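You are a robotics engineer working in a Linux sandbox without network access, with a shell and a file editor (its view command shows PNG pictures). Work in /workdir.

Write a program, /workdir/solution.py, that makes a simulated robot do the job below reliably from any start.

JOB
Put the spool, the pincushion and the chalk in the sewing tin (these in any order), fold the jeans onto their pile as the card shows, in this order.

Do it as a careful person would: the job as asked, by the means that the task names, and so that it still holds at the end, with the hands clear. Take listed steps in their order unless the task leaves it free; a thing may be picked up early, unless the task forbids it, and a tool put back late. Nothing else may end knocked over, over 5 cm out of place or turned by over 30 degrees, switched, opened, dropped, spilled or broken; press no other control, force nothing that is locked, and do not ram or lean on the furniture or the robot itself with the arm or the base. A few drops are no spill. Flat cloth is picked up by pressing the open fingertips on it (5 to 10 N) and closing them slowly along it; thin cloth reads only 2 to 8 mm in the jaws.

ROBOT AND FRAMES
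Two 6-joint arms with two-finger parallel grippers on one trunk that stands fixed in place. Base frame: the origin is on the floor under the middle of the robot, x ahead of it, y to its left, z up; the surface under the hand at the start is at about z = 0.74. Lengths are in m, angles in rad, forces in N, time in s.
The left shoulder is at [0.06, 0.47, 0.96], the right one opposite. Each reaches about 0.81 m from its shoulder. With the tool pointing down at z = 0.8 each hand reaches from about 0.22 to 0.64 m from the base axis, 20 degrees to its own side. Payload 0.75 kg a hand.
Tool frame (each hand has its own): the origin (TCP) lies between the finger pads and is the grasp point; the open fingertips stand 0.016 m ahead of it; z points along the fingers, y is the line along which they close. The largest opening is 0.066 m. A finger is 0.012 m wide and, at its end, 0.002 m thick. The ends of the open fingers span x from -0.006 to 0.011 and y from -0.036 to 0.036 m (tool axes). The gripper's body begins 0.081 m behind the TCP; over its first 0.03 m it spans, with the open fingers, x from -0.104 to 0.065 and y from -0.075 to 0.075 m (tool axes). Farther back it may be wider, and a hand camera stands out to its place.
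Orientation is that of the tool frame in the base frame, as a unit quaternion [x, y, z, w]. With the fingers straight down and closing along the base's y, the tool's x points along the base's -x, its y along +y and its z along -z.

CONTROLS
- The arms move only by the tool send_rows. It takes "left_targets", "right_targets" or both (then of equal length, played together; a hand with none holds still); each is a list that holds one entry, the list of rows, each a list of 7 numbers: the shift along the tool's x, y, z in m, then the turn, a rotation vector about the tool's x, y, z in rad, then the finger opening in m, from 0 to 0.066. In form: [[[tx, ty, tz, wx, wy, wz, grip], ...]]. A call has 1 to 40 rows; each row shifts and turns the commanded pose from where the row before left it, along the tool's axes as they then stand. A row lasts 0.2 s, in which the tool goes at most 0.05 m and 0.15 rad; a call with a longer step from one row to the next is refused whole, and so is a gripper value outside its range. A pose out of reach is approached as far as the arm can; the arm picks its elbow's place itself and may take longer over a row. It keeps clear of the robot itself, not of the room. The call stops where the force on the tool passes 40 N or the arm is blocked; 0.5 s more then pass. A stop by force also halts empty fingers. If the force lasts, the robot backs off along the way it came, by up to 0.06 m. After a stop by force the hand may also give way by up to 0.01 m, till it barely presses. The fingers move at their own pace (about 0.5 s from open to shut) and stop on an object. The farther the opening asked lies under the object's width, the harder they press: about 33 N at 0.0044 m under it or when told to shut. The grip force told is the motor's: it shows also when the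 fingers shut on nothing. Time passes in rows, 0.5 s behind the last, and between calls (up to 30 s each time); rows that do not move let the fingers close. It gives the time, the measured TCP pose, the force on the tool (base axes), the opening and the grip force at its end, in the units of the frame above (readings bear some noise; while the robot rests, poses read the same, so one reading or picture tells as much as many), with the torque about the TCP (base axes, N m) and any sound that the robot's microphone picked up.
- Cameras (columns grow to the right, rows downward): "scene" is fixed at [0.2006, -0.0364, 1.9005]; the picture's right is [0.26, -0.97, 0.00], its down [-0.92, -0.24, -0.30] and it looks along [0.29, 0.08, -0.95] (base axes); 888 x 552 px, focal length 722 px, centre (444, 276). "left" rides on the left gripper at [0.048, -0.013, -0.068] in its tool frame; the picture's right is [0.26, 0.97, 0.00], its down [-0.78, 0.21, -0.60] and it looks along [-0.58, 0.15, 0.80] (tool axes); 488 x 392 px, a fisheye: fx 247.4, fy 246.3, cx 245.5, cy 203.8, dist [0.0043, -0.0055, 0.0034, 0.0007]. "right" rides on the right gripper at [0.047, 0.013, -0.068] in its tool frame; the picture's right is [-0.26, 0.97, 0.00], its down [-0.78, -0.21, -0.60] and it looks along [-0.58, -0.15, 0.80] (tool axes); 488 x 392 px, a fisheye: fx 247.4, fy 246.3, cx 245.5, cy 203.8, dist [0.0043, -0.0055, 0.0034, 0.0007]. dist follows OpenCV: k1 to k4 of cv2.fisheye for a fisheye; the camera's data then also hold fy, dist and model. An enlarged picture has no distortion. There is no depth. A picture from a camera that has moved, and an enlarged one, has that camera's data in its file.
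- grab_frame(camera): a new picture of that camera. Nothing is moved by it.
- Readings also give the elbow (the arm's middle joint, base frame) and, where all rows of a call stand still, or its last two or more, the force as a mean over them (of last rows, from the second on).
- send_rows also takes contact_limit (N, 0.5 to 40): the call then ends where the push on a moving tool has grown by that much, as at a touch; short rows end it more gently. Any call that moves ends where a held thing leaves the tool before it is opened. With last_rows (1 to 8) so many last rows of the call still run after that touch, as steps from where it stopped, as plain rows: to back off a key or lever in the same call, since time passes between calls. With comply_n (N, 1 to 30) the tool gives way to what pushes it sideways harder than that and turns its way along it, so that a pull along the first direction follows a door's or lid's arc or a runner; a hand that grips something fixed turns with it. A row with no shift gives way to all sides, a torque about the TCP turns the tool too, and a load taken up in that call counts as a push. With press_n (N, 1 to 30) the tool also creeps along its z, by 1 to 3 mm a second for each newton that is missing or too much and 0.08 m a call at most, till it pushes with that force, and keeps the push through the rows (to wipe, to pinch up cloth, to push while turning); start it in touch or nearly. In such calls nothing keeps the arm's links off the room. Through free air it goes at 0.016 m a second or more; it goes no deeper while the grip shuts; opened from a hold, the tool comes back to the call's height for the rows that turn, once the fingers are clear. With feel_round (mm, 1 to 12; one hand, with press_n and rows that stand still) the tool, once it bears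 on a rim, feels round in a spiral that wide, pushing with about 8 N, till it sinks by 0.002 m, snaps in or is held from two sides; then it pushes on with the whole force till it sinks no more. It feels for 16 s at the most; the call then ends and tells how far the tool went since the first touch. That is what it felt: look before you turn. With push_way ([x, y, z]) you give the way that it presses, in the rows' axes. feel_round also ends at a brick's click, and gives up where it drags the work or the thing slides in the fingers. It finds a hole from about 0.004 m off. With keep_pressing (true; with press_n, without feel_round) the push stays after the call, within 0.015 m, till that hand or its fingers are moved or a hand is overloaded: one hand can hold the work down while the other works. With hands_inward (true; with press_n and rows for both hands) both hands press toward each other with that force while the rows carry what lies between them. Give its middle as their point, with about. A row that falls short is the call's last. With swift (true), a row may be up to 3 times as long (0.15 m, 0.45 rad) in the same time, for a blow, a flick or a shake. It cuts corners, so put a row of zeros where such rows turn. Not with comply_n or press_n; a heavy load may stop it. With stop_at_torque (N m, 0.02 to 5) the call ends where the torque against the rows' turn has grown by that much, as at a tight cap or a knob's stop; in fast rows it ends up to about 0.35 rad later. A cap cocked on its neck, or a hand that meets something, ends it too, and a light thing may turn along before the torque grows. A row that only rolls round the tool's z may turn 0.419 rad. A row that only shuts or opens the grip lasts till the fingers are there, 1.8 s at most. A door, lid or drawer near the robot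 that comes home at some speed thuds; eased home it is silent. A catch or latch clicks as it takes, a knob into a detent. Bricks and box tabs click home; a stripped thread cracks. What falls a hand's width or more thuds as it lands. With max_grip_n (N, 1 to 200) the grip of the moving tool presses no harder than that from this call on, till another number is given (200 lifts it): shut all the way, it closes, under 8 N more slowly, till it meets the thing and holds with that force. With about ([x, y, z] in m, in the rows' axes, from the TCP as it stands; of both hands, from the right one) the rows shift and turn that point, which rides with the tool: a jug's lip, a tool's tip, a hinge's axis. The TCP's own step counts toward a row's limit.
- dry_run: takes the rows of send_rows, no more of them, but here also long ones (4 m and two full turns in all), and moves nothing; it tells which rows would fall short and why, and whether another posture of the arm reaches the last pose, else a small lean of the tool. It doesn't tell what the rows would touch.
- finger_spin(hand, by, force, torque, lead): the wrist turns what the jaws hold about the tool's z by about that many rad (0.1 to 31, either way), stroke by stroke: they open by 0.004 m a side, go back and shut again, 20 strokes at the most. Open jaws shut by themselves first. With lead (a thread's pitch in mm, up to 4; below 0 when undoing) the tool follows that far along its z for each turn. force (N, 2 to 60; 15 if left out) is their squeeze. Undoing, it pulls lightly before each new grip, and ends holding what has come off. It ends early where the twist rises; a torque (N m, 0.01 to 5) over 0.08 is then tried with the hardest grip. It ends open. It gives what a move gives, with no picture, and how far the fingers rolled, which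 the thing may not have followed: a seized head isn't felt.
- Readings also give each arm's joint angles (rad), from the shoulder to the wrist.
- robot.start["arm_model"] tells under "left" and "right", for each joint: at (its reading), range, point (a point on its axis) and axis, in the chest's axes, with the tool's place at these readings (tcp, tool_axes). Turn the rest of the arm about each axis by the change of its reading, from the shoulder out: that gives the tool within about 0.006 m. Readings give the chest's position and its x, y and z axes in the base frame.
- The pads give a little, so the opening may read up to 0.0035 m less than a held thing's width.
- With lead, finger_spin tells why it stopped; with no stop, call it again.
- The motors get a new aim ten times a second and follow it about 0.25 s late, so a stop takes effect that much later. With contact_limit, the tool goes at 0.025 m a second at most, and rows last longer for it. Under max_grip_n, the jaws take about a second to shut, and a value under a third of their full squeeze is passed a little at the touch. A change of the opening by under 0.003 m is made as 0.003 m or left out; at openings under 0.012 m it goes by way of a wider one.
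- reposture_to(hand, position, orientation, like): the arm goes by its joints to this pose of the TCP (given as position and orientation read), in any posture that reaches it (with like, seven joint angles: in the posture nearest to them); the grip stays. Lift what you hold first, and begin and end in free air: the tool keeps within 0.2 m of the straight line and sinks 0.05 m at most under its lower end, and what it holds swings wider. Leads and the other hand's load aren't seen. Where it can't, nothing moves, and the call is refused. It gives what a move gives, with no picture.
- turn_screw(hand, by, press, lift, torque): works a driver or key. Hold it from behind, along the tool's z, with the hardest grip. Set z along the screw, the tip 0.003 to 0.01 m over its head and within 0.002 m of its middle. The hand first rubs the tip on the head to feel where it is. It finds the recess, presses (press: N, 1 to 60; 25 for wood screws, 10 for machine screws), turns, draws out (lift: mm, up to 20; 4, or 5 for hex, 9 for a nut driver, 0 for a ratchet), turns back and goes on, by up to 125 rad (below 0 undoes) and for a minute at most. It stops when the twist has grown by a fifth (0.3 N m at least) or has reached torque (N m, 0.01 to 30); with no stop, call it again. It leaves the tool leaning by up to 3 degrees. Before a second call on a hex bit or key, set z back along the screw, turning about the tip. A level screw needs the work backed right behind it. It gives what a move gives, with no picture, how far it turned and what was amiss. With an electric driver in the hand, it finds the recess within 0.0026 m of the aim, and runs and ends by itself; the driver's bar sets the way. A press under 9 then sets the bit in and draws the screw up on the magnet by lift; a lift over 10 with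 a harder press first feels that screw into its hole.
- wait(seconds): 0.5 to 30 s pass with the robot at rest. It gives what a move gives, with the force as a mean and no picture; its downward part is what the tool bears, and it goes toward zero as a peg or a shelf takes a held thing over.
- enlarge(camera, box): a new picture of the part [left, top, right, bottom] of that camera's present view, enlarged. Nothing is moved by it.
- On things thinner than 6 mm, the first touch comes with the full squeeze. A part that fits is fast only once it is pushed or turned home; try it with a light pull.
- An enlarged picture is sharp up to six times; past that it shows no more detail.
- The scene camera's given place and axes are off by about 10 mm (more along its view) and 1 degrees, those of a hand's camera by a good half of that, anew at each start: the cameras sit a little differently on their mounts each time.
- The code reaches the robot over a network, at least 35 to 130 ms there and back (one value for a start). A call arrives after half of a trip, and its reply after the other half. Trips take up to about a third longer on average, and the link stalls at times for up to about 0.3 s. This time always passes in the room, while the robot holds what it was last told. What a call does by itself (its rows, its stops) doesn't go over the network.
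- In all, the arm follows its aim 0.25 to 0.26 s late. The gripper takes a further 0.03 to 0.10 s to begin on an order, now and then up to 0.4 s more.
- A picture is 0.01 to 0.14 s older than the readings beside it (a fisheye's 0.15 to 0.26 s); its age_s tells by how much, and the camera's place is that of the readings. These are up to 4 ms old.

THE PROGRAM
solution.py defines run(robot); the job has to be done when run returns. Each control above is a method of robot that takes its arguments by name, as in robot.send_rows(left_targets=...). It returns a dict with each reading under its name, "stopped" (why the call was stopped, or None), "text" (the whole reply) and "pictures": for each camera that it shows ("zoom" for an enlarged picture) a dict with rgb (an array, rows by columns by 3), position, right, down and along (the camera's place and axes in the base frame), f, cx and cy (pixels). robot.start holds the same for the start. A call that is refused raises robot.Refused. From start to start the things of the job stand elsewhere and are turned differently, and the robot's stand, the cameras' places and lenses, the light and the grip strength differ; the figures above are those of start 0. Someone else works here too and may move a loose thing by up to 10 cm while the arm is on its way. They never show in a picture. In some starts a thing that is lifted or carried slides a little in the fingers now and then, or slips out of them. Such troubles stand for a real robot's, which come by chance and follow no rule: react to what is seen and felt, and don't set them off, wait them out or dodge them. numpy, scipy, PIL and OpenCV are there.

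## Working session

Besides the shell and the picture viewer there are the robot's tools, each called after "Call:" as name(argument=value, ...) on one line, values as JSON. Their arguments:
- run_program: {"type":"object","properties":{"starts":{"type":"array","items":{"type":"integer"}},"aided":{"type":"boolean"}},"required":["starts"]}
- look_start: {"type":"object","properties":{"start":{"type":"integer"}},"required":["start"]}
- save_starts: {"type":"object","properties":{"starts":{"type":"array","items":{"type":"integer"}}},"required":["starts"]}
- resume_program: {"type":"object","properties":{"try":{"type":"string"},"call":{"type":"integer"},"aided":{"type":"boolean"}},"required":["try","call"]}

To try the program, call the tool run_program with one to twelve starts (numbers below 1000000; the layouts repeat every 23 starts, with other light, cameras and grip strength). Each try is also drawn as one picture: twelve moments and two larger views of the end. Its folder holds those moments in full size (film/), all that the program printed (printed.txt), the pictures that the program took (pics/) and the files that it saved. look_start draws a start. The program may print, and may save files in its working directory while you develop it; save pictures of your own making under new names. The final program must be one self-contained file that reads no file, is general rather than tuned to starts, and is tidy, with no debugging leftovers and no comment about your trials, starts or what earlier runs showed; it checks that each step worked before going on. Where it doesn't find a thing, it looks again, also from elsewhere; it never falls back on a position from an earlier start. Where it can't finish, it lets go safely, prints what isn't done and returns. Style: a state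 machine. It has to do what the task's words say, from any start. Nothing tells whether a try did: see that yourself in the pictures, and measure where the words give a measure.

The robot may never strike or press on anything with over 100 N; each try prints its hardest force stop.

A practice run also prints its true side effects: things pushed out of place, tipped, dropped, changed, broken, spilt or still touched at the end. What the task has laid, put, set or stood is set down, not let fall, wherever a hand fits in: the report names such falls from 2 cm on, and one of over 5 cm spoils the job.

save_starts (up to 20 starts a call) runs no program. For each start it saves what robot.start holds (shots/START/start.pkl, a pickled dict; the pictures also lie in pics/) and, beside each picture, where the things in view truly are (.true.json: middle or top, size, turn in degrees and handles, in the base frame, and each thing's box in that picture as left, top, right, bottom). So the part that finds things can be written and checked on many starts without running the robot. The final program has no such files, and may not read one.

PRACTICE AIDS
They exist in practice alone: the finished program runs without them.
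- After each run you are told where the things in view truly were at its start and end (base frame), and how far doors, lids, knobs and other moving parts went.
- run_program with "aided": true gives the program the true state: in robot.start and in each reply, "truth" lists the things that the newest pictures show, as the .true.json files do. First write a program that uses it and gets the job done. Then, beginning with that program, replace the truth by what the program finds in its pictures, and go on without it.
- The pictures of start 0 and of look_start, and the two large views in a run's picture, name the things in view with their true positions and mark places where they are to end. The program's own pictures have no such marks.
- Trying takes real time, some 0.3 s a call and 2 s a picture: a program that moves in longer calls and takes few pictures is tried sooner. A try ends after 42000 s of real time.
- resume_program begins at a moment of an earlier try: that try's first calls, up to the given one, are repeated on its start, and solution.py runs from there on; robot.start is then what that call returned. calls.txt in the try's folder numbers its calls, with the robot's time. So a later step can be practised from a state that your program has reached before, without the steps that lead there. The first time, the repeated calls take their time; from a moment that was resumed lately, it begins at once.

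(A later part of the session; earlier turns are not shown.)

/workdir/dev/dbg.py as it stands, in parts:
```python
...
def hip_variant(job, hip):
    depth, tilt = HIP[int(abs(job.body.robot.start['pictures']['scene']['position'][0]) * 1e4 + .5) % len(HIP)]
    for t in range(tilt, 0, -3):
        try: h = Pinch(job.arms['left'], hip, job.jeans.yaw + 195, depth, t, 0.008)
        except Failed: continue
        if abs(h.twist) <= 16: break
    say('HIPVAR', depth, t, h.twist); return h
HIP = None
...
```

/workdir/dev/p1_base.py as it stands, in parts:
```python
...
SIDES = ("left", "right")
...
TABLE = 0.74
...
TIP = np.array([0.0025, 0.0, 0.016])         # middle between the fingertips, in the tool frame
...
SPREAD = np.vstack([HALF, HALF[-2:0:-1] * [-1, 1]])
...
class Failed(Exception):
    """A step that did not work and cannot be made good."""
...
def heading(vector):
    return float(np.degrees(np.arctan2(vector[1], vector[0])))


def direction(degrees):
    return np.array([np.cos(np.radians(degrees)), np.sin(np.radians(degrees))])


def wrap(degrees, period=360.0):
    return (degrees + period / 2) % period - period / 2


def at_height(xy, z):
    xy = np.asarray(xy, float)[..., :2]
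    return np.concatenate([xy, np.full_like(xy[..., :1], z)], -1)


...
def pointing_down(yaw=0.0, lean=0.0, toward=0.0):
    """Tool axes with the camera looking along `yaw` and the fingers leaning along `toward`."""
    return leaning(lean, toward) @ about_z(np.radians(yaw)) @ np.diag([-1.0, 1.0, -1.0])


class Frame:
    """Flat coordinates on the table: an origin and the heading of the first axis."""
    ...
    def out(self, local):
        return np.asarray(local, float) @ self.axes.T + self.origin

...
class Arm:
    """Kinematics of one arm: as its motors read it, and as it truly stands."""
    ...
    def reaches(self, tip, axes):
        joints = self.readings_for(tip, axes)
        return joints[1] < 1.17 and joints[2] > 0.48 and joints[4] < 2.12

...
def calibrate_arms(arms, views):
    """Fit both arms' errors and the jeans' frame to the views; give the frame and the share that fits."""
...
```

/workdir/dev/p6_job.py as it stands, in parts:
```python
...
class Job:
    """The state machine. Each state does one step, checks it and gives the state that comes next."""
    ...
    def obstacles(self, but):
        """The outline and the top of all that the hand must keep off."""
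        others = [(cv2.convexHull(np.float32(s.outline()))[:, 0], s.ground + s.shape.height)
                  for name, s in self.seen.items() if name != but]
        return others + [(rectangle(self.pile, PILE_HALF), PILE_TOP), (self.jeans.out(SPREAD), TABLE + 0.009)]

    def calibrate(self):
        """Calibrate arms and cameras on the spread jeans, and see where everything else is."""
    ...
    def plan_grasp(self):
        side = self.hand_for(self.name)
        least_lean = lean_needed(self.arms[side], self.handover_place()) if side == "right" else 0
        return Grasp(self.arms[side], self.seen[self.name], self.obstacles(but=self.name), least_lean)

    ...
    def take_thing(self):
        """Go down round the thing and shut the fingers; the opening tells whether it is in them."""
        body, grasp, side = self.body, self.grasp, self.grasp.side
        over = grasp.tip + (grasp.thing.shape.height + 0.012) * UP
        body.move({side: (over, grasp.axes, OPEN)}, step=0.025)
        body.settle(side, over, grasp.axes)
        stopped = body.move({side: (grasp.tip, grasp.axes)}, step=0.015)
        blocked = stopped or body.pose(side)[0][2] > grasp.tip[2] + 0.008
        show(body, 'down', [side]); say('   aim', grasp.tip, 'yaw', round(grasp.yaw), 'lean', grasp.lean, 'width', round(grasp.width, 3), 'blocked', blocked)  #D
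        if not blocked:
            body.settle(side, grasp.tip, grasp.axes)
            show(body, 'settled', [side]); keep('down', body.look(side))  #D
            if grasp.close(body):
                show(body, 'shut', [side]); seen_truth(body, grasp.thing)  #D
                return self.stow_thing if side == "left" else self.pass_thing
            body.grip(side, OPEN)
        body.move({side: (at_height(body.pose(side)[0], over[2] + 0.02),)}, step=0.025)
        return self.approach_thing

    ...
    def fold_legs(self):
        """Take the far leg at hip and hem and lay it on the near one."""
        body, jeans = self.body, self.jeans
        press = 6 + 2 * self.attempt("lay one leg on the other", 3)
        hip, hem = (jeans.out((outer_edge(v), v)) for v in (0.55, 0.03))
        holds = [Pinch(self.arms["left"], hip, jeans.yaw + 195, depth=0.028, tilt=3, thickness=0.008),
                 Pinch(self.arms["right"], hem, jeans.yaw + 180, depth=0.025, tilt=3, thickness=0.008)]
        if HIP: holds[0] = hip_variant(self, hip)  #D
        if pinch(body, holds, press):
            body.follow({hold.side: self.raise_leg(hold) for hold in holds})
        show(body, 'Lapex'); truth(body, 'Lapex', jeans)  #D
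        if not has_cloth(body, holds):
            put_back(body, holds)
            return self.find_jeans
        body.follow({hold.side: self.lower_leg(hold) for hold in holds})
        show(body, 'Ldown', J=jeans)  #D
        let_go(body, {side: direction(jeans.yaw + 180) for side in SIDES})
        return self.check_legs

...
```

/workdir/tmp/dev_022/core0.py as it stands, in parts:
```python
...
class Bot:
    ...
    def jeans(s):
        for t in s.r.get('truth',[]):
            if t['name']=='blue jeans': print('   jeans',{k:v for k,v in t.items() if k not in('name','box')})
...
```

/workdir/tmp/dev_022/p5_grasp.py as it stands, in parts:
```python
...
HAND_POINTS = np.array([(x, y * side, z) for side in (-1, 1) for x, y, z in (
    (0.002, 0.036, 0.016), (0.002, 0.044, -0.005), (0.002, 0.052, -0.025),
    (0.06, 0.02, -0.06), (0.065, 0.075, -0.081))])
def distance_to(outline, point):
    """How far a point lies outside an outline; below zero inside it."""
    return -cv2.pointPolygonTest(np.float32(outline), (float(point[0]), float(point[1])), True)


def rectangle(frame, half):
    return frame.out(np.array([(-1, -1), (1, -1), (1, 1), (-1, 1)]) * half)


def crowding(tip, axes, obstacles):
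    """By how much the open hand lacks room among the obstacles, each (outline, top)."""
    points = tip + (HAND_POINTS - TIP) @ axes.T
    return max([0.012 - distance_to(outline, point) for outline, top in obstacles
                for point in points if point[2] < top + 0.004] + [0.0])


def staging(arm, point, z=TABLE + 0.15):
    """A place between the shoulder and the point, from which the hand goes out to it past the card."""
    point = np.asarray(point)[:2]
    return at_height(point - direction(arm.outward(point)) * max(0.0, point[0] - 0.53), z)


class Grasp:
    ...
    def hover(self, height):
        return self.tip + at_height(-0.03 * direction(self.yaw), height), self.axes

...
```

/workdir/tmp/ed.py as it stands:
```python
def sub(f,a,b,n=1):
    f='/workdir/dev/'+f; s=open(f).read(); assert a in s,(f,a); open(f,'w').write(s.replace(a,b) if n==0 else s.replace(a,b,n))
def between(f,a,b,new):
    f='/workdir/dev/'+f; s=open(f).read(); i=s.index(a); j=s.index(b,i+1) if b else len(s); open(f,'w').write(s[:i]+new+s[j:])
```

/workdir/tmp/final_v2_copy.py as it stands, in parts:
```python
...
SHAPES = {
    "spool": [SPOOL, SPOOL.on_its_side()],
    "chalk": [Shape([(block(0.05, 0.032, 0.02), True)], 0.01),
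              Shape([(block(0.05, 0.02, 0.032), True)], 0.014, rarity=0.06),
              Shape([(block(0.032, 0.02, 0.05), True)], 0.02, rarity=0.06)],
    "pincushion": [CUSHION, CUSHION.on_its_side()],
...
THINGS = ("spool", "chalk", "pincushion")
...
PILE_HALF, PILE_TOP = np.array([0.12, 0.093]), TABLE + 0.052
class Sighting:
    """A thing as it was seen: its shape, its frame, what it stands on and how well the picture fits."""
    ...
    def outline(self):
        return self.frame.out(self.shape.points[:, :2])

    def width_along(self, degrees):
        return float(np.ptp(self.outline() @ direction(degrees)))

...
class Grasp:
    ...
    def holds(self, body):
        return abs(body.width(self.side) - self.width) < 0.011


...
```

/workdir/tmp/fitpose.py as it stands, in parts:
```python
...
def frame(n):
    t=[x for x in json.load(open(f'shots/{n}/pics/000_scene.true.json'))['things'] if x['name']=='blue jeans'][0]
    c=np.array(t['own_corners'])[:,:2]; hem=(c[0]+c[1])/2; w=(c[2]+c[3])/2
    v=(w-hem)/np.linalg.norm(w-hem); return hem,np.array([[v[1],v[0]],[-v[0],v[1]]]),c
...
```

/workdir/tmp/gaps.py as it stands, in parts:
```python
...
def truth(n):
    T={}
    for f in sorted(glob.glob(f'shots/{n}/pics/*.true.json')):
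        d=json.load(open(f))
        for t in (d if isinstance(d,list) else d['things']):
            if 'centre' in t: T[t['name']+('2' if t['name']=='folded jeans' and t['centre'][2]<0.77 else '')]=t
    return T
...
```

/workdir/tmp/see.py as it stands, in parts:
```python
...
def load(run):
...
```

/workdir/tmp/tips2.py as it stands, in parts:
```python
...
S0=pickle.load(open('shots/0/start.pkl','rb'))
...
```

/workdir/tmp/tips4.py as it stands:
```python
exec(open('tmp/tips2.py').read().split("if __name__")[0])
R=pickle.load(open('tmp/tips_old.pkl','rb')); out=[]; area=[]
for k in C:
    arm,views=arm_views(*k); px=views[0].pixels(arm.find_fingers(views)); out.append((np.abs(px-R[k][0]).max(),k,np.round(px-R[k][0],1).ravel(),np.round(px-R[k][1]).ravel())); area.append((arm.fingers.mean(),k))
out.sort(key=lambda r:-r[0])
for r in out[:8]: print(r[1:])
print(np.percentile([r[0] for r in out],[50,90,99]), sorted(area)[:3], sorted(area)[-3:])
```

```bash
cd /workdir && cat > tmp/recal.py <<'E'
exec(open('tmp/see.py').read().split("if __name__")[0])
np.set_printoptions(precision=3,suppress=True,linewidth=170)
V,e=load(sys.argv[1]); S0=pickle.load(open('shots/0/start.pkl','rb'))
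arms=[Arm(h,S0) for h in SIDES]
for a in arms: a.mount=e['cal'][a.side][1]
views={h:[V[f'cal{i}{h[0]}'] for i in range(9)] for h in SIDES}
J,share=calibrate_arms(arms,views); print(J.origin,J.yaw,share)
for a in arms: print(a.errors/Arm.SPREAD_OF_ERRORS)
E
python3 tmp/recal.py 028_start203; grep -v "^ *!" runs/028_start119/log.txt | cut -c1-200 | head -90
```

```text
[ 0.456 -0.271] 2.2944978403428578 0.7355088020609704
[ 0.589  0.165  0.193 -2.205 -0.683  0.663  0.076  0.139  1.014  0.413 -0.48  -0.513 -0.11   0.248 -1.277  2.205  1.968 -0.536 -0.261  0.69 ]
[ 0.005 -0.261  0.585 -0.439 -0.877 -2.515 -0.076 -0.139 -0.501  0.115 -0.232 -0.217  0.205  0.317  0.902 -1.147 -1.271 -0.343 -0.578 -0.113]
== calibrate None t=0
calibrated 0.7787197965239508 [ 0.4615 -0.3558] -2.2135273142346255
start     JEANS [[-191, -1, 9], [185, 2, 9], [117, 645, 7], [-130, 643, 11], [-7, 645, 2], [-5, 320, 4]] top 0.759 open 1.0
   pile [ 0.4335 -0.507 ] -13.2 [0.2356 0.1798] ('true', array([ 0.0034, -0.0033]), 2.2)
   saw tin [0.438 0.373] yaw -0 g 0.740 fit 0.99 shape 0 err [8. 3.] dyaw -0 true z 0.757 tilt 0
   saw spool [0.665 0.477] yaw 0 g 0.740 fit 0.85 shape 0 err [10.  0.] dyaw -40 true z 0.76 tilt 0
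   saw chalk [0.639 0.285] yaw -5 g 0.740 fit 0.94 shape 0 err [ 18. -11.] dyaw -88 true z 0.75 tilt 0
   saw pincushion [ 0.643 -0.467] yaw 0 g 0.740 fit 0.84 shape 0 err [ 1. -3.] dyaw -20 true z 0.757 tilt 0
== check_tin None t=30
   saw tin [0.436 0.369] yaw 179 g 0.740 fit 0.97 shape 0 err [ 6. -1.] dyaw -1 true z 0.757 tilt 0
   no spool
   saw chalk [0.629 0.291] yaw 80 g 0.740 fit 0.85 shape 0 err [ 8. -5.] dyaw -3 true z 0.75 tilt 0
   no pincushion
== choose_thing None t=33
== approach_thing chalk t=33
hover     t=36.0/58 l [0.6014 0.2963 0.8197] z=[ 0.11 -0.02 -0.99] F=[-12.2, 4.1, -0.1] w=0.066 g=0.1
   saw chalk [0.628 0.293] yaw 78 g 0.740 fit 0.90 shape 0 err [ 7. -3.] dyaw -5 true z 0.75 tilt 0
== take_thing chalk t=36
down      t=40.5/64 l [0.6273 0.2942 0.7464] z=[ 0.07 -0.02 -1.  ] F=[-1.0, 1.1, 3.0] w=0.066 g=0.0
   aim [0.6282 0.293  0.744 ] yaw -12 lean 4 width 0.05 blocked False
settled   t=41.5/77 l [0.629  0.2926 0.7455] z=[ 0.07 -0.01 -1.  ] F=[-12.1, 5.0, 1.6] w=0.066 g=0.0
shut      t=43.5/89 l [0.6294 0.2925 0.7461] z=[ 0.07 -0.01 -1.  ] F=[-13.8, 4.8, 1.9] w=0.0502 g=11.5
   saw chalk [0.628 0.293] yaw 78 g 0.740 fit 0.90 shape 0 err [ 7. -2.] dyaw -5 true z 0.75 tilt 0
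== stow_thing chalk t=44
carried   t=46.9/134 l [0.3965 0.369  0.8357] z=[ 0.07 -0.   -1.  ] F=[7.2, -2.3, -3.0] w=0.0502 g=11.4
   saw tin [0.436 0.369] yaw 179 g 0.740 fit 0.97 shape 0 err [ 6. -1.] dyaw -1 true z 0.757 tilt 0
   slot -0.066 0.041 0.063 0.066 []
lowered   t=49.0/141 l [0.4776 0.3687 0.7985] z=[ 0.06  0.   -1.  ] F=[-6.9, 1.9, 1.2] w=0.0502 g=12.3
lowered   t=50.3/142 l [0.4783 0.3687 0.7595] z=[ 0.06  0.   -1.  ] F=[0.0, 0.1, 1.5] w=0.0502 g=11.8
lowered   t=53.3/146 l [0.5001 0.3686 0.7563] z=[ 0.06  0.   -1.  ] F=[3.3, -0.2, -3.5] w=0.0502 g=11.8
touched   t=55.9/158 l [0.5077 0.366  0.7498] z=[ 0.1  -0.01 -1.  ] F=[-3.2, 1.9, 12.0] w=0.0498 g=11.3
   aim [0.501  0.3682 0.7501]
   true {'name': 'chalk', 'centre': [0.498, 0.368, 0.754], 'size': [0.05, 0.032, 0.02], 'yaw': -86.0, 'tilt': 0, 'foot_top_z': [0.744, 0.764]}
== check_tin chalk t=59
   saw tin [0.44  0.368] yaw 180 g 0.740 fit 0.97 shape 0 err [ 6. -2.] dyaw -1 true z 0.757 tilt 0
   no spool
   saw chalk [0.507 0.366] yaw 91 g 0.744 fit 0.95 shape 0 err [ 9. -2.] dyaw -3 true z 0.754 tilt 0
   no pincushion
== choose_thing chalk t=62
== approach_thing spool t=62
hover     t=64.8/202 l [0.6362 0.4779 0.8163] z=[ 0.13  0.   -0.99] F=[-12.7, 0.3, 0.0] w=0.064 g=0.1
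   saw spool [0.663 0.475] yaw 0 g 0.740 fit 0.85 shape 0 err [ 8. -2.] dyaw -40 true z 0.76 tilt 0
== take_thing spool t=65
down      t=69.5/206 l [0.663  0.4759 0.7405] z=[ 0.13  0.   -0.99] F=[0.5, -0.3, 6.6] w=0.064 g=0.0
   aim [0.6654 0.4755 0.744 ] yaw 1 lean 8 width 0.034 blocked False
settled   t=70.5/206 l [0.6678 0.476  0.7444] z=[ 0.15  0.   -0.99] F=[-1.0, 0.7, -3.7] w=0.064 g=0.0
shut      t=73.3/210 l [0.6696 0.476  0.7466] z=[ 0.15  0.   -0.99] F=[-2.3, 0.2, 0.1] w=0.0323 g=12.0
   saw spool [0.663 0.475] yaw 0 g 0.740 fit 0.85 shape 0 err [ 9. -3.] dyaw -40 true z 0.76 tilt 0
== stow_thing spool t=73
carried   t=77.1/215 l [0.3971 0.3671 0.8441] z=[ 0.15 -0.   -0.99] F=[6.9, -2.4, -2.8] w=0.0323 g=11.7
   saw tin [0.44  0.368] yaw 180 g 0.740 fit 0.97 shape 0 err [ 6. -2.] dyaw -1 true z 0.757 tilt 0
   slot -0.065 0.009 0.031 0.034 [('chalk', array([ 0.0673, -0.0027]))]
lowered   t=78.9/218 l [0.4552 0.3681 0.8008] z=[ 0.14  0.   -0.99] F=[-7.2, 2.3, 1.6] w=0.0323 g=12.0
lowered   t=81.2/221 l [0.4549 0.369  0.7595] z=[ 0.13  0.   -0.99] F=[-5.3, 2.2, 2.6] w=0.0323 g=12.5
lowered   t=82.2/222 l [0.4759 0.3678 0.7611] z=[ 0.14  0.   -0.99] F=[-7.4, 1.2, 2.7] w=0.0323 g=12.2
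touched   t=84.8/226 l [0.4782 0.3673 0.7494] z=[ 0.14  0.   -0.99] F=[-5.3, 0.6, 7.0] w=0.0323 g=11.7
   aim [0.4769 0.3685 0.7506]
   true {'name': 'spool', 'centre': [0.462, 0.369, 0.764], 'size': [0.034, 0.034, 0.04], 'yaw': 41.0, 'tilt': 0, 'foot_top_z': [0.744, 0.784]}
== check_tin spool t=88
   saw tin [0.44  0.369] yaw 0 g 0.740 fit 0.97 shape 0 err [ 6. -1.] dyaw -0 true z 0.757 tilt 0
   saw spool [0.471 0.369] yaw 0 g 0.744 fit 0.81 shape 0 err [ 9. -0.] dyaw -41 true z 0.764 tilt 0
   saw chalk [0.506 0.367] yaw 92 g 0.744 fit 0.82 shape 1 err [ 7. -1.] dyaw -2 true z 0.754 tilt 0
   no pincushion
== choose_thing spool t=90
== approach_thing pincushion t=90
hover     t=94.0/238 r [ 0.6137 -0.4661  0.8194] z=[ 0.11 -0.   -0.99] F=[-10.7, -0.3, -0.3] w=0.066 g=0.0
   saw pincushion [ 0.645 -0.465] yaw 0 g 0.740 fit 0.87 shape 0 err [ 3. -1.] dyaw -20 true z 0.757 tilt 0
== take_thing pincushion t=94
down      t=98.5/242 r [ 0.6439 -0.4657  0.7455] z=[ 0.1 -0.  -1. ] F=[1.7, 0.2, 2.5] w=0.066 g=0.1
   aim [ 0.645  -0.4654  0.744 ] yaw 0 lean 6 width 0.047 blocked False
settled   t=98.5/242 r [ 0.6439 -0.4657  0.7455] z=[ 0.1 -0.  -1. ] F=[1.7, 0.2, 2.5] w=0.066 g=0.1
shut      t=100.7/245 r [ 0.6437 -0.4649  0.7431] z=[ 0.1   0.   -0.99] F=[1.5, 0.0, 2.9] w=0.0469 g=11.9
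   saw pincushion [ 0.645 -0.465] yaw 0 g 0.740 fit 0.87 shape 0 err [ 3. -1.] dyaw -20 true z 0.757 tilt 0
== pass_thing pincushion t=101
carried   t=106.1/252 r [ 0.4725 -0.0356  0.8225] z=[ 0.08  0.08 -0.99] F=[-10.5, -9.7, -1.0] w=0.0469 g=12.6
lowered   t=107.1/253 r [ 0.473  -0.038   0.7891] z=[ 0.07  0.07 -1.  ] F=[1.0, 1.8, 2.4] w=0.0469 g=12.0
lowered   t=108.3/255 r [ 0.4734 -0.0369  0.7536] z=[ 0.07  0.07 -1.  ] F=[1.2, 1.8, 1.0] w=0.0469 g=12.2
lowered   t=108.3/255 r [ 0.4734 -0.0369  0.7536] z=[ 0.07  0.07 -1.  ] F=[1.2, 1.8, 1.0] w=0.0469 g=12.2
touched   t=111.0/271 r [ 0.4748 -0.0352  0.7436] z=[ 0.07  0.08 -0.99] F=[0.8, 0.4, 8.4] w=0.0469 g=12.4
   aim [ 0.4733 -0.0367  0.7431]
   true {'name': 'pincushion', 'centre': [0.47, -0.034, 0.757], 'size': [0.048, 0.048, 0.034], 'yaw': 65.0, 'tilt': 0, 'foot_top_z': [0.74, 0.774]}
== approach_thing pincushion t=114
hover     t=121.3/290 l [ 0.4549 -0.0171  0.8137] z=[ 0.29 -0.24 -0.93] F=[1.6, -1.9, 2.4] w=0.066 g=0.0
   saw pincushion [ 0.474 -0.035] yaw 0 g 0.740 fit 0.87 shape 0 err [ 4. -1.] dyaw -65 true z 0.757 tilt 0
== take_thing pincushion t=121
down      t=124.0/297 l [ 0.4751 -0.0346  0.7424] z=[ 0.28 -0.24 -0.93] F=[-7.7, 9.9, 3.8] w=0.066 g=0.0
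   aim [ 0.4752 -0.0357  0.744 ] yaw -41 lean 22 width 0.047 blocked False
settled   t=124.0/297 l [ 0.4751 -0.0346  0.7424] z=[ 0.28 -0.24 -0.93] F=[-7.7, 9.9, 3.8] w=0.066 g=0.0
shut      t=126.1/333 l [ 0.4788 -0.0332  0.7421] z=[ 0.29 -0.25 -0.93] F=[-8.3, 8.9, 3.5] w=0.0469 g=12.1
   saw pincushion [ 0.474 -0.035] yaw 0 g 0.740 fit 0.87 shape 0 err [ 2. -3.] dyaw -65 true z 0.757 tilt 0
```

```bash
cd /workdir && python3 tmp/see.py 4 400 "028/119:hover,down,tin,touched,check#3,hover#2,spread,spread#3"
```

```text
(no output)
```

View /workdir/tmp/t.png

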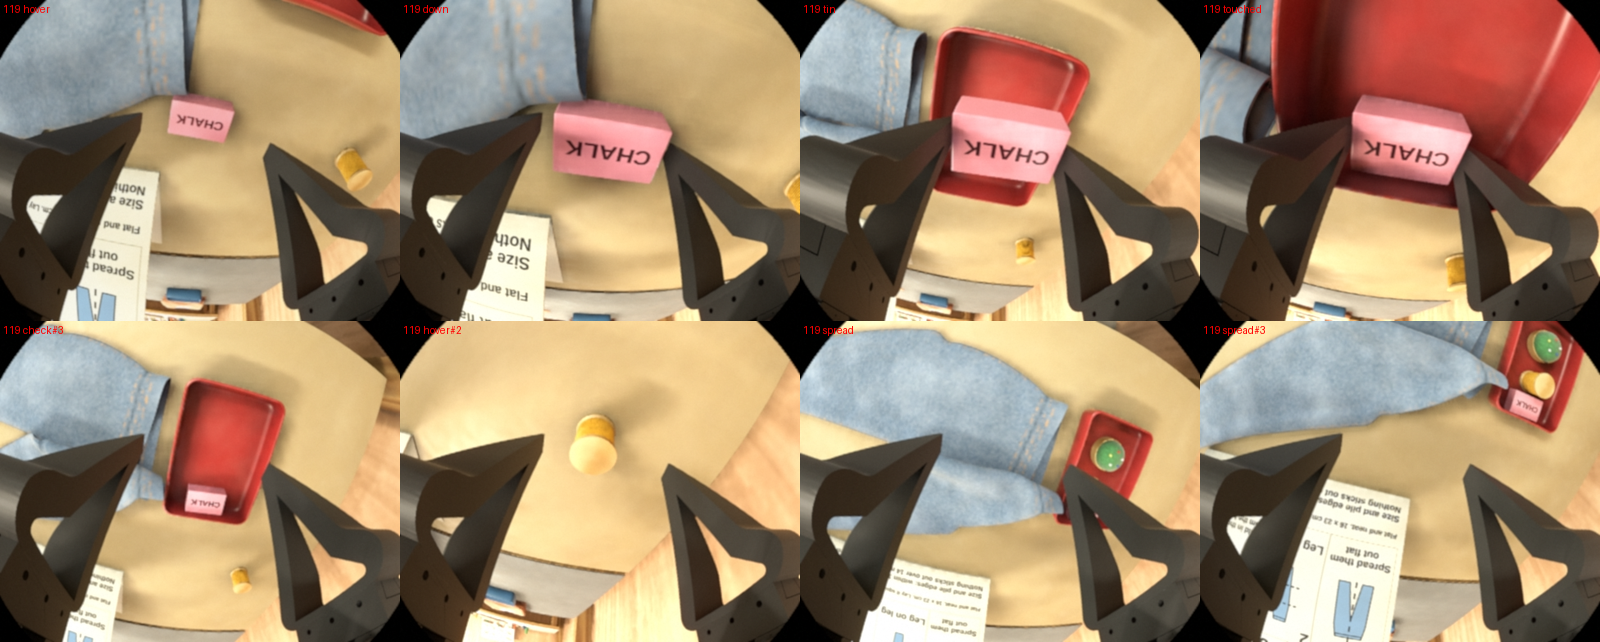

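```bash
cd /workdir && cat dev/p4_things.py; sed -n 1,25p tmp/gaps.py
```

```text
# ---------------------------------------------------------------- seeing the small things

def ramp(values, low, high):
    return np.clip((values - low) / (high - low), 0, 1)


def rings(*levels):
    """Points of a round body, from (radius, z) pairs."""
    circle = np.array([direction(angle) for angle in range(0, 360, 20)])
    return np.concatenate([at_height(radius * circle, z) for radius, z in levels])


def block(length, width, height, corner=0.0):
    rim = np.array([np.sign(direction(a)) * ([length / 2 - corner, width / 2 - corner]) + corner * direction(a)
                    for a in range(10, 360, 18)])
    return np.concatenate([at_height(rim, 0.0), at_height(rim, height)])


class Shape:
    """One way that a thing can rest: convex parts, each coloured or not, and the height to grip it at."""

    def __init__(self, parts, grip_height, is_round=False, rarity=0.0):
        self.parts, self.grip_height, self.is_round, self.rarity = parts, grip_height, is_round, rarity
        self.points = np.concatenate([points for points, _ in parts])
        self.height, self.size = self.points[:, 2].max(), np.ptp(self.points, axis=0).max()

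    def on_its_side(self):
        radius = self.points[:, 0].max()
        parts = [(points[:, ::-1] + [-self.height / 2, 0, radius], coloured) for points, coloured in self.parts]
        return Shape(parts, radius, rarity=0.12)


SPOOL = Shape([(rings((0.017, 0.0), (0.017, 0.004)), False), (rings((0.0155, 0.004), (0.0155, 0.036)), True),
               (rings((0.017, 0.036), (0.017, 0.04)), False)], 0.018, is_round=True)
CUSHION = Shape([(rings((0.024, 0.0), (0.024, 0.013)), False),
                 (rings((0.022, 0.013), (0.022, 0.019), (0.018, 0.027), (0.009, 0.033)), True)], 0.008, is_round=True)
SHAPES = {
    "spool": [SPOOL, SPOOL.on_its_side()],
    "chalk": [Shape([(block(0.05, 0.032, 0.02), True)], 0.01),
              Shape([(block(0.05, 0.02, 0.032), True)], 0.014, rarity=0.06),
              Shape([(block(0.032, 0.02, 0.05), True)], 0.02, rarity=0.06)],
    "pincushion": [CUSHION, CUSHION.on_its_side()],
    "tin": [Shape([(block(0.17, 0.115, 0.035, 0.012), True)], 0.0)],
}
# Each test takes redness, yellowness and light. In glare the red is clipped, so less of it is asked for.
COLOURS = {
    "spool": lambda red, yellow, light: (ramp(yellow, 0.23, 0.33) * ramp(red, 0.36, 0.28)
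                                         * ramp(red + 0.04 * ramp(light, 170, 190), 0.02, 0.06)),
    "chalk": lambda red, yellow, light: (ramp(yellow, 0.06, 0.01) * ramp(red, 0.36, 0.3)
                                         * ramp(red + 0.045 * ramp(light, 225, 240) * (yellow < -0.003), 0.03, 0.07)),
    "pincushion": lambda red, yellow, light: ramp(red, -0.02, -0.08) * ramp(yellow, 0.01, 0.06),
    "tin": lambda red, yellow, light: ramp(red, 0.24, 0.32) * ramp(yellow, 0.22, 0.15),
}
THINGS = ("spool", "chalk", "pincushion")
TIN_INSIDE, TIN_FLOOR = np.array([0.082, 0.0545]), TABLE + 0.004
PILE_HALF, PILE_TOP = np.array([0.12, 0.093]), TABLE + 0.052


class Sighting:
    """A thing as it was seen: its shape, its frame, what it stands on and how well the picture fits."""

    def __init__(self, name, shape, frame, ground, fit=0.0):
        self.name, self.shape, self.frame, self.ground, self.fit = name, shape, frame, ground, fit
        self.place = frame.origin

    def carried(self, before, after):
        """The same thing, moved along with a frame."""
        frame = Frame(after.out(before.into(self.place)), self.frame.yaw + after.yaw - before.yaw)
        return Sighting(self.name, self.shape, frame, self.ground, self.fit)

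    def outline(self):
        return self.frame.out(self.shape.points[:, :2])

    def width_along(self, degrees):
        return float(np.ptp(self.outline() @ direction(degrees)))

    def drawn(self, view, window):
        """Its coloured part as the view would show it, within a window of the picture."""
        image = np.zeros(view.clear[window].shape, np.uint8)
        parts = [(np.c_[self.frame.out(points[:, :2]), points[:, 2] + self.ground], coloured)
                 for points, coloured in self.shape.parts]
        for points, coloured in sorted(parts, key=lambda part: -np.linalg.norm(part[0].mean(0) - view.place)):
            pixels = view.project(points) - [window[1].start, window[0].start]
            cv2.fillConvexPoly(image, cv2.convexHull(np.round(pixels * 8).astype(np.int32)), int(coloured), shift=3)
        return (image > 0) & view.clear[window]


def coloured_like(view, name):
    return (COLOURS[name](view.redness, view.yellowness, view.light) > 0.5) & view.clear & (view.light > 25)


def covers_tin_floor(view, place):
    """Whether anything, standing or lying, hides the tin's floor at this place."""
    pixels = view.project(rings((0.006, 0.0), (0.012, 0.0)) + at_height(place, TIN_FLOOR + 0.015))
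    return view.sample(view.clear & (view.light > 40) & ~coloured_like(view, "tin"), pixels).mean() > 0.6


def with_glare(view, blob, window):
    """A patch of colour together with the white glare that adjoins it."""
    glare = (view.light[window] > 215) & (view.yellowness[window] < 0.04) & view.clear[window]
    return ndimage.binary_fill_holes(ndimage.binary_propagation(blob, mask=blob | glare))


def contrast(view, blob, window):
    """How sharply a patch's colour ends at its rim: a thing's does, a gleam's doesn't."""
    inner = blob & ~ndimage.binary_erosion(blob, iterations=4)
    outer = ndimage.binary_dilation(blob, iterations=4) & ~ndimage.binary_dilation(blob) & view.clear[window]
    if not outer.any():
        return 0.0
    hues = view.redness[window], view.yellowness[window]
    return np.hypot(*[np.median(hue[inner]) - np.median(hue[outer]) for hue in hues])


def fit_blob(view, name, blob, window, ground_at, known):
    """The resting pose of the thing whose picture matches this patch of its colour best.

    A sighting that is `known` stays if it matches nearly as well, or lies close by and matches fairly.
    """
    centre = lambda mask: np.argwhere(mask).mean(0)[::-1] + [window[1].start, window[0].start]
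    middle, best_of = centre(blob), lambda sightings: max(sightings, key=lambda s: s.fit)

    def rated(shape, place, yaw, ground):
        sighting = Sighting(name, shape, Frame(place, yaw), ground)
        drawn = sighting.drawn(view, window)
        sighting.fit = (drawn & blob).sum() / (drawn | blob).sum() - shape.rarity
        return sighting, drawn

    def centred(shape, yaw, ground):
        level = ground + shape.height / 2
        place = view.onto(middle, level)
        for _ in range(3):
            sighting, drawn = rated(shape, place, yaw, ground)
            if drawn.any():
                place = place + view.onto(middle, level) - view.onto(centre(drawn), level)
        return sighting

    def polished(best):
        steps = np.r_[np.eye(3), -np.eye(3)] * [1, 1, 0 if best.shape.is_round else 500]
        for size in np.tile(np.geomspace(0.35 * best.shape.size, 0.001, 9), 2):
            poses = [(best.frame.out(size * step[:2]), best.frame.yaw + size * step[2]) for step in steps]
            best = best_of([best] + [rated(best.shape, *pose, best.ground)[0] for pose in poses])
        return best

    found = []
    for shape in SHAPES[name]:
        ground = ground_at(view, middle, shape.height / 2)
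        yaws = [0] if shape.is_round else range(0, 360 if name == "pincushion" else 180, 15)
        starts = sorted((centred(shape, yaw, ground) for yaw in yaws), key=lambda s: s.fit)
        found += [polished(start) for start in starts[-3 if name == "tin" else -1:]]
    best = best_of(found)
    if known:
        slack = 0.25 if np.linalg.norm(best.place - known.place) < 0.018 else 0.06
        if rated(known.shape, known.place, known.frame.yaw, known.ground)[0].fit > max(0.7, best.fit - slack):
            return known
    best.fit *= ramp(contrast(view, blob, window), 0.04, 0.11)
    return best


def spot(view, name, ground_at, farthest=0.6, known=None):
    """The best sighting of a thing in a view, or None."""
    labels = ndimage.label(ndimage.binary_opening(coloured_like(view, name)))[0]
    found = []
    for label, box in enumerate(ndimage.find_objects(labels), 1):
        pixels = np.argwhere(labels[box] == label)[:, ::-1] + [box[1].start, box[0].start]
        place = view.onto(pixels.mean(0), TABLE + 0.015)
        distance = np.linalg.norm(at_height(place, TABLE) - view.place)
        span = SHAPES[name][0].size / distance * view.focal[0]
        on_table = 0.15 < place[0] < 0.86 and abs(place[1]) < 0.8 and distance < farthest
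        if not on_table or not max(12, 0.06 * span ** 2) < len(pixels) < 2.5 * span ** 2:
            continue
        window = tuple(slice(max(0, int(side.start - span)), int(side.stop + span)) for side in box)
        blob = ndimage.binary_fill_holes(labels[window] == label)
        if name == "tin":
            hull = cv2.convexHull((pixels - [window[1].start, window[0].start]).astype(np.int32))
            blob = (cv2.fillConvexPoly(blob.astype(np.uint8), hull, 1) > 0) & view.clear[window]
        found.append(fit_blob(view, name, blob, window, ground_at, known))
        whole = with_glare(view, blob, window)
        if whole.sum() > 1.1 * blob.sum():
            found.append(fit_blob(view, name, whole, window, ground_at, known))
    best = max(found, key=lambda s: s.fit, default=None)
    return best if best is not None and best.fit > 0.4 else None
import json,glob,numpy as np
exec(open('dev/p1_base.py').read())
def truth(n):
    T={}
    for f in sorted(glob.glob(f'shots/{n}/pics/*.true.json')):
        d=json.load(open(f))
        for t in (d if isinstance(d,list) else d['things']):
            if 'centre' in t: T[t['name']+('2' if t['name']=='folded jeans' and t['centre'][2]<0.77 else '')]=t
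    return T
def box(t):
    F=Frame(t['centre'],t['yaw']); a,b=np.array(t['size'][:2])/2
    s=np.linspace(-1,1,60); return F.out(np.r_[np.c_[s*a,s*0+b],np.c_[s*a,s*0-b],np.c_[s*0+a,s*b],np.c_[s*0-a,s*b]])
if __name__=='__main__':
  for n in range(23):
    T=truth(n)
    if 'blue jeans' not in T or 'folded jeans' not in T or 'sewing tin' not in T: print(n,list(T)); continue
    c=np.array(T['blue jeans']['own_corners'])[:,:2]; J=Frame((c[0]+c[1])/2,heading(c[1]-c[0]))
    p=J.into(box(T['folded jeans'])); t=J.into(box(T['sewing tin']))
    m=np.abs(p[:,0]+0.135)<0.06; m2=np.abs(p[:,0]+0.135)<0.11; k=np.abs(t[:,0]+0.063)<0.05
    f=lambda a,g:(f'{g(a):.3f}' if len(a) else '  -  ')
    print(n,'J',np.round(J.origin,3),round(J.yaw,1),'hem gap',f(-p[m,1],min),f(-p[m2,1],min),f(-p[:,1],min),'waist gap',f(t[k,1]-0.644,min),f(t[:,1]-0.644,min),'waist y',np.round(J.out((-0.063,0.644)),3),'pile',T['folded jeans']['centre'][:2],T['folded jeans']['yaw'],'tin',T['sewing tin']['centre'][:2],T['sewing tin']['yaw'])
```

```bash
cd /workdir && python3 - <<'E'
exec(open('tmp/ed.py').read())
between('p5_grasp.py','def crowding(','def staging(','''def crowding(tip, axes, obstacles):
    """By how much the open hand lacks room among the obstacles, each (outline, top, room wanted)."""
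    points = tip + (HAND_POINTS - TIP) @ axes.T
    return max([room - distance_to(outline, point) for outline, top, room in obstacles
                for point in points if point[2] < top + 0.004] + [0.0])


''')
between('p5_grasp.py','class Grasp:','    def hover(','''class Grasp:
    """A hold on a small thing with level jaws, leaned along the camera's heading as the reach needs.

    The jaws stand square to the middle of a thing's sides, unless they only have room askew or off the middle.
    """

    def __init__(self, arm, thing, obstacles, least_lean=0):
        self.arm, self.side, self.thing = arm, arm.side, thing
        outward = arm.outward(thing.place)
        if thing.shape.is_round:
            stances = [(twist, 0, 0.0) for twist in range(-90, 91, 10)]
        else:
            variants = [(skew, 0.0) for skew in range(-30, 31, 15)] + [(0, -0.008), (0, 0.008)]
            stances = [(wrap(thing.frame.yaw + square + skew - outward), skew, offset)
                       for square in range(0, 360, 90) for skew, offset in variants]
        choices = []
        for twist, skew, offset in stances:
            yaw = outward + twist
            span = thing.width_along(yaw + 90)
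            lean = next((lean for lean in range(least_lean, 46, 2) if self.feasible(yaw, lean, offset)), None)
            if lean is not None and abs(twist) < 100 and span < 0.056:
                cost = lean + 0.15 * abs(twist) + 2 * abs(skew) + 1000 * (span + abs(offset))
                cost += 3000 * crowding(*self.pose(yaw, lean, offset), obstacles)
                choices.append((cost, yaw, lean, offset, skew))
        if not choices:
            raise Failed(f"the {thing.name} is out of the {arm.side} arm's reach")
        _, self.yaw, self.lean, offset, skew = min(choices)
        self.stance = skew, offset  #D
        self.tip, self.axes = self.pose(self.yaw, self.lean, offset)
        self.width = thing.width_along(self.yaw - skew + 90) / np.cos(np.radians(skew))
        self.length = thing.width_along(self.yaw)
        self.in_hand = None

    def feasible(self, yaw, lean, offset):
        """Whether the arm reaches this pose with some way to spare; at the greatest lean, with none."""
        tip, axes = self.pose(yaw, lean, offset)
        spare = np.interp(lean, (36, 44), (0.012, 0.0))
        return self.arm.reaches(tip + spare * at_height(direction(self.arm.outward(tip)), 0.8), axes)

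    def pose(self, yaw, lean, offset):
        """The hand's pose with its fingertips just off the ground and its pads on the thing."""
        thing = self.thing
        clearance = 0.004 if thing.ground < TABLE + 0.005 else 0.006
        ahead = offset + (thing.shape.grip_height - clearance) * np.tan(np.radians(lean))
        tip = at_height(thing.place + ahead * direction(yaw), thing.ground + clearance)
        return tip, pointing_down(yaw, lean, yaw)

''')
between('p6_job.py','    def obstacles(self, but):','    def calibrate(self):','''    def obstacles(self, but):
        """All that the hand must keep off. Cloth needs more room: a finger that grazes it takes it along."""
        others = [(cv2.convexHull(np.float32(s.outline()))[:, 0], s.ground + s.shape.height, 0.012)
                  for name, s in self.seen.items() if name != but]
        return others + [(rectangle(self.pile, PILE_HALF), PILE_TOP, 0.012),
                         (self.jeans.out(SPREAD), TABLE + 0.009, 0.022)]

''')
E
cat > tmp/clear.py <<'E'
import sys,pickle,os
os.chdir('/workdir'); exec(open('tmp/gaps.py').read().split("if __name__")[0])
for f in ('p2_motion','p3_cloth','p4_things','p5_grasp','p6_job'): exec(open(f'dev/{f}.py').read())
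class R: pass
for n in range(23):
    T={**truth(n+23),**truth(n)} if n<17 else truth(n)
    r=R(); r.start=pickle.load(open(f'shots/{n}/start.pkl','rb')); job=Job(r)
    c=np.array(T['blue jeans']['own_corners'])[:,:2]; job.jeans=Frame((c[0]+c[1])/2,heading(c[1]-c[0])); P=T.get('folded jeans',dict(centre=[0.41,-0.48],yaw=-90)); job.pile=Frame(P['centre'],P['yaw']+90)
    tin=T['sewing tin']; job.seen['tin']=Sighting('tin',SHAPES['tin'][0],Frame(tin['centre'],tin['yaw']+90),TABLE)
    for k in THINGS:
        if k in T: job.seen[k]=Sighting(k,SHAPES[k][0],Frame(T[k]['centre'],T[k]['yaw']),TABLE)
    for k in THINGS:
        if k not in T: print(n,'no',k); continue
        job.name=k; g=job.plan_grasp(); O=job.jeans.out(SPREAD); gap=min(distance_to(O,p) for p in job.seen[k].outline())
        d=min(distance_to(O,(g.tip+g.axes[:,1]*y)) for y in (-0.036,0.036,-g.width/2,g.width/2))
        hard=crowding(g.tip,g.axes,job.obstacles(k)[:-1])
        if gap<0.035 or hard>0 or g.stance!=(0,0): print(n,k,g.side,'gap',round(gap*1000),'finger',round(d*1000),'yaw',round(g.yaw),'lean',g.lean,g.stance,'w',round(g.width,3),'hard',round(hard*1000))
E
python3 tmp/clear.py
```

```text
4 chalk left gap -2 finger 20 yaw -97 lean 8 (0, -0.008) w 0.032 hard 0
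7 spool left gap 34 finger 31 yaw -15 lean 0 (0, 0.0) w 0.034 hard 0
8 chalk left gap 16 finger 31 yaw -7 lean 0 (0, 0.0) w 0.032 hard 0
14 chalk left gap 24 finger 39 yaw 74 lean 0 (0, 0.0) w 0.05 hard 0
14 pincushion right gap 15 finger 23 yaw 66 lean 16 (0, 0.0) w 0.048 hard 0
17 chalk left gap 5 finger 29 yaw 41 lean 0 (0, 0.0) w 0.032 hard 0
19 spool left gap 27 finger 32 yaw -7 lean 0 (0, 0.0) w 0.034 hard 0
```

```bash
cd /workdir && python3 - <<'E'
exec(open('tmp/ed.py').read())
sub('p6_job.py',"        if HIP: holds[0] = hip_variant(self, hip)  #D\n","")
sub('p6_job.py',"jeans.yaw + 195, depth=0.028","jeans.yaw + 195, depth=0.032")
sub('p6_job.py',"'blocked', blocked)  #D","'blocked', blocked, grasp.stance)  #D")
E
python3 build.py final && python3 tmp/unused.py; python3 build.py dev && python3 tmp/mock.py 0,4,9,17,19 && cp -r dev tmp/dev_029
```

```text
attrs never read set()
Done: the things are in the tin, the jeans within 0 mm of the pile.
0 time 108 ok
Done: the things are in the tin, the jeans within 0 mm of the pile.
4 time 108 ok
Done: the things are in the tin, the jeans within 0 mm of the pile.
9 time 107 ok
Done: the things are in the tin, the jeans within 0 mm of the pile.
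17 time 108 ok
Done: the things are in the tin, the jeans within 0 mm of the pile.
19 time 108 ok
```

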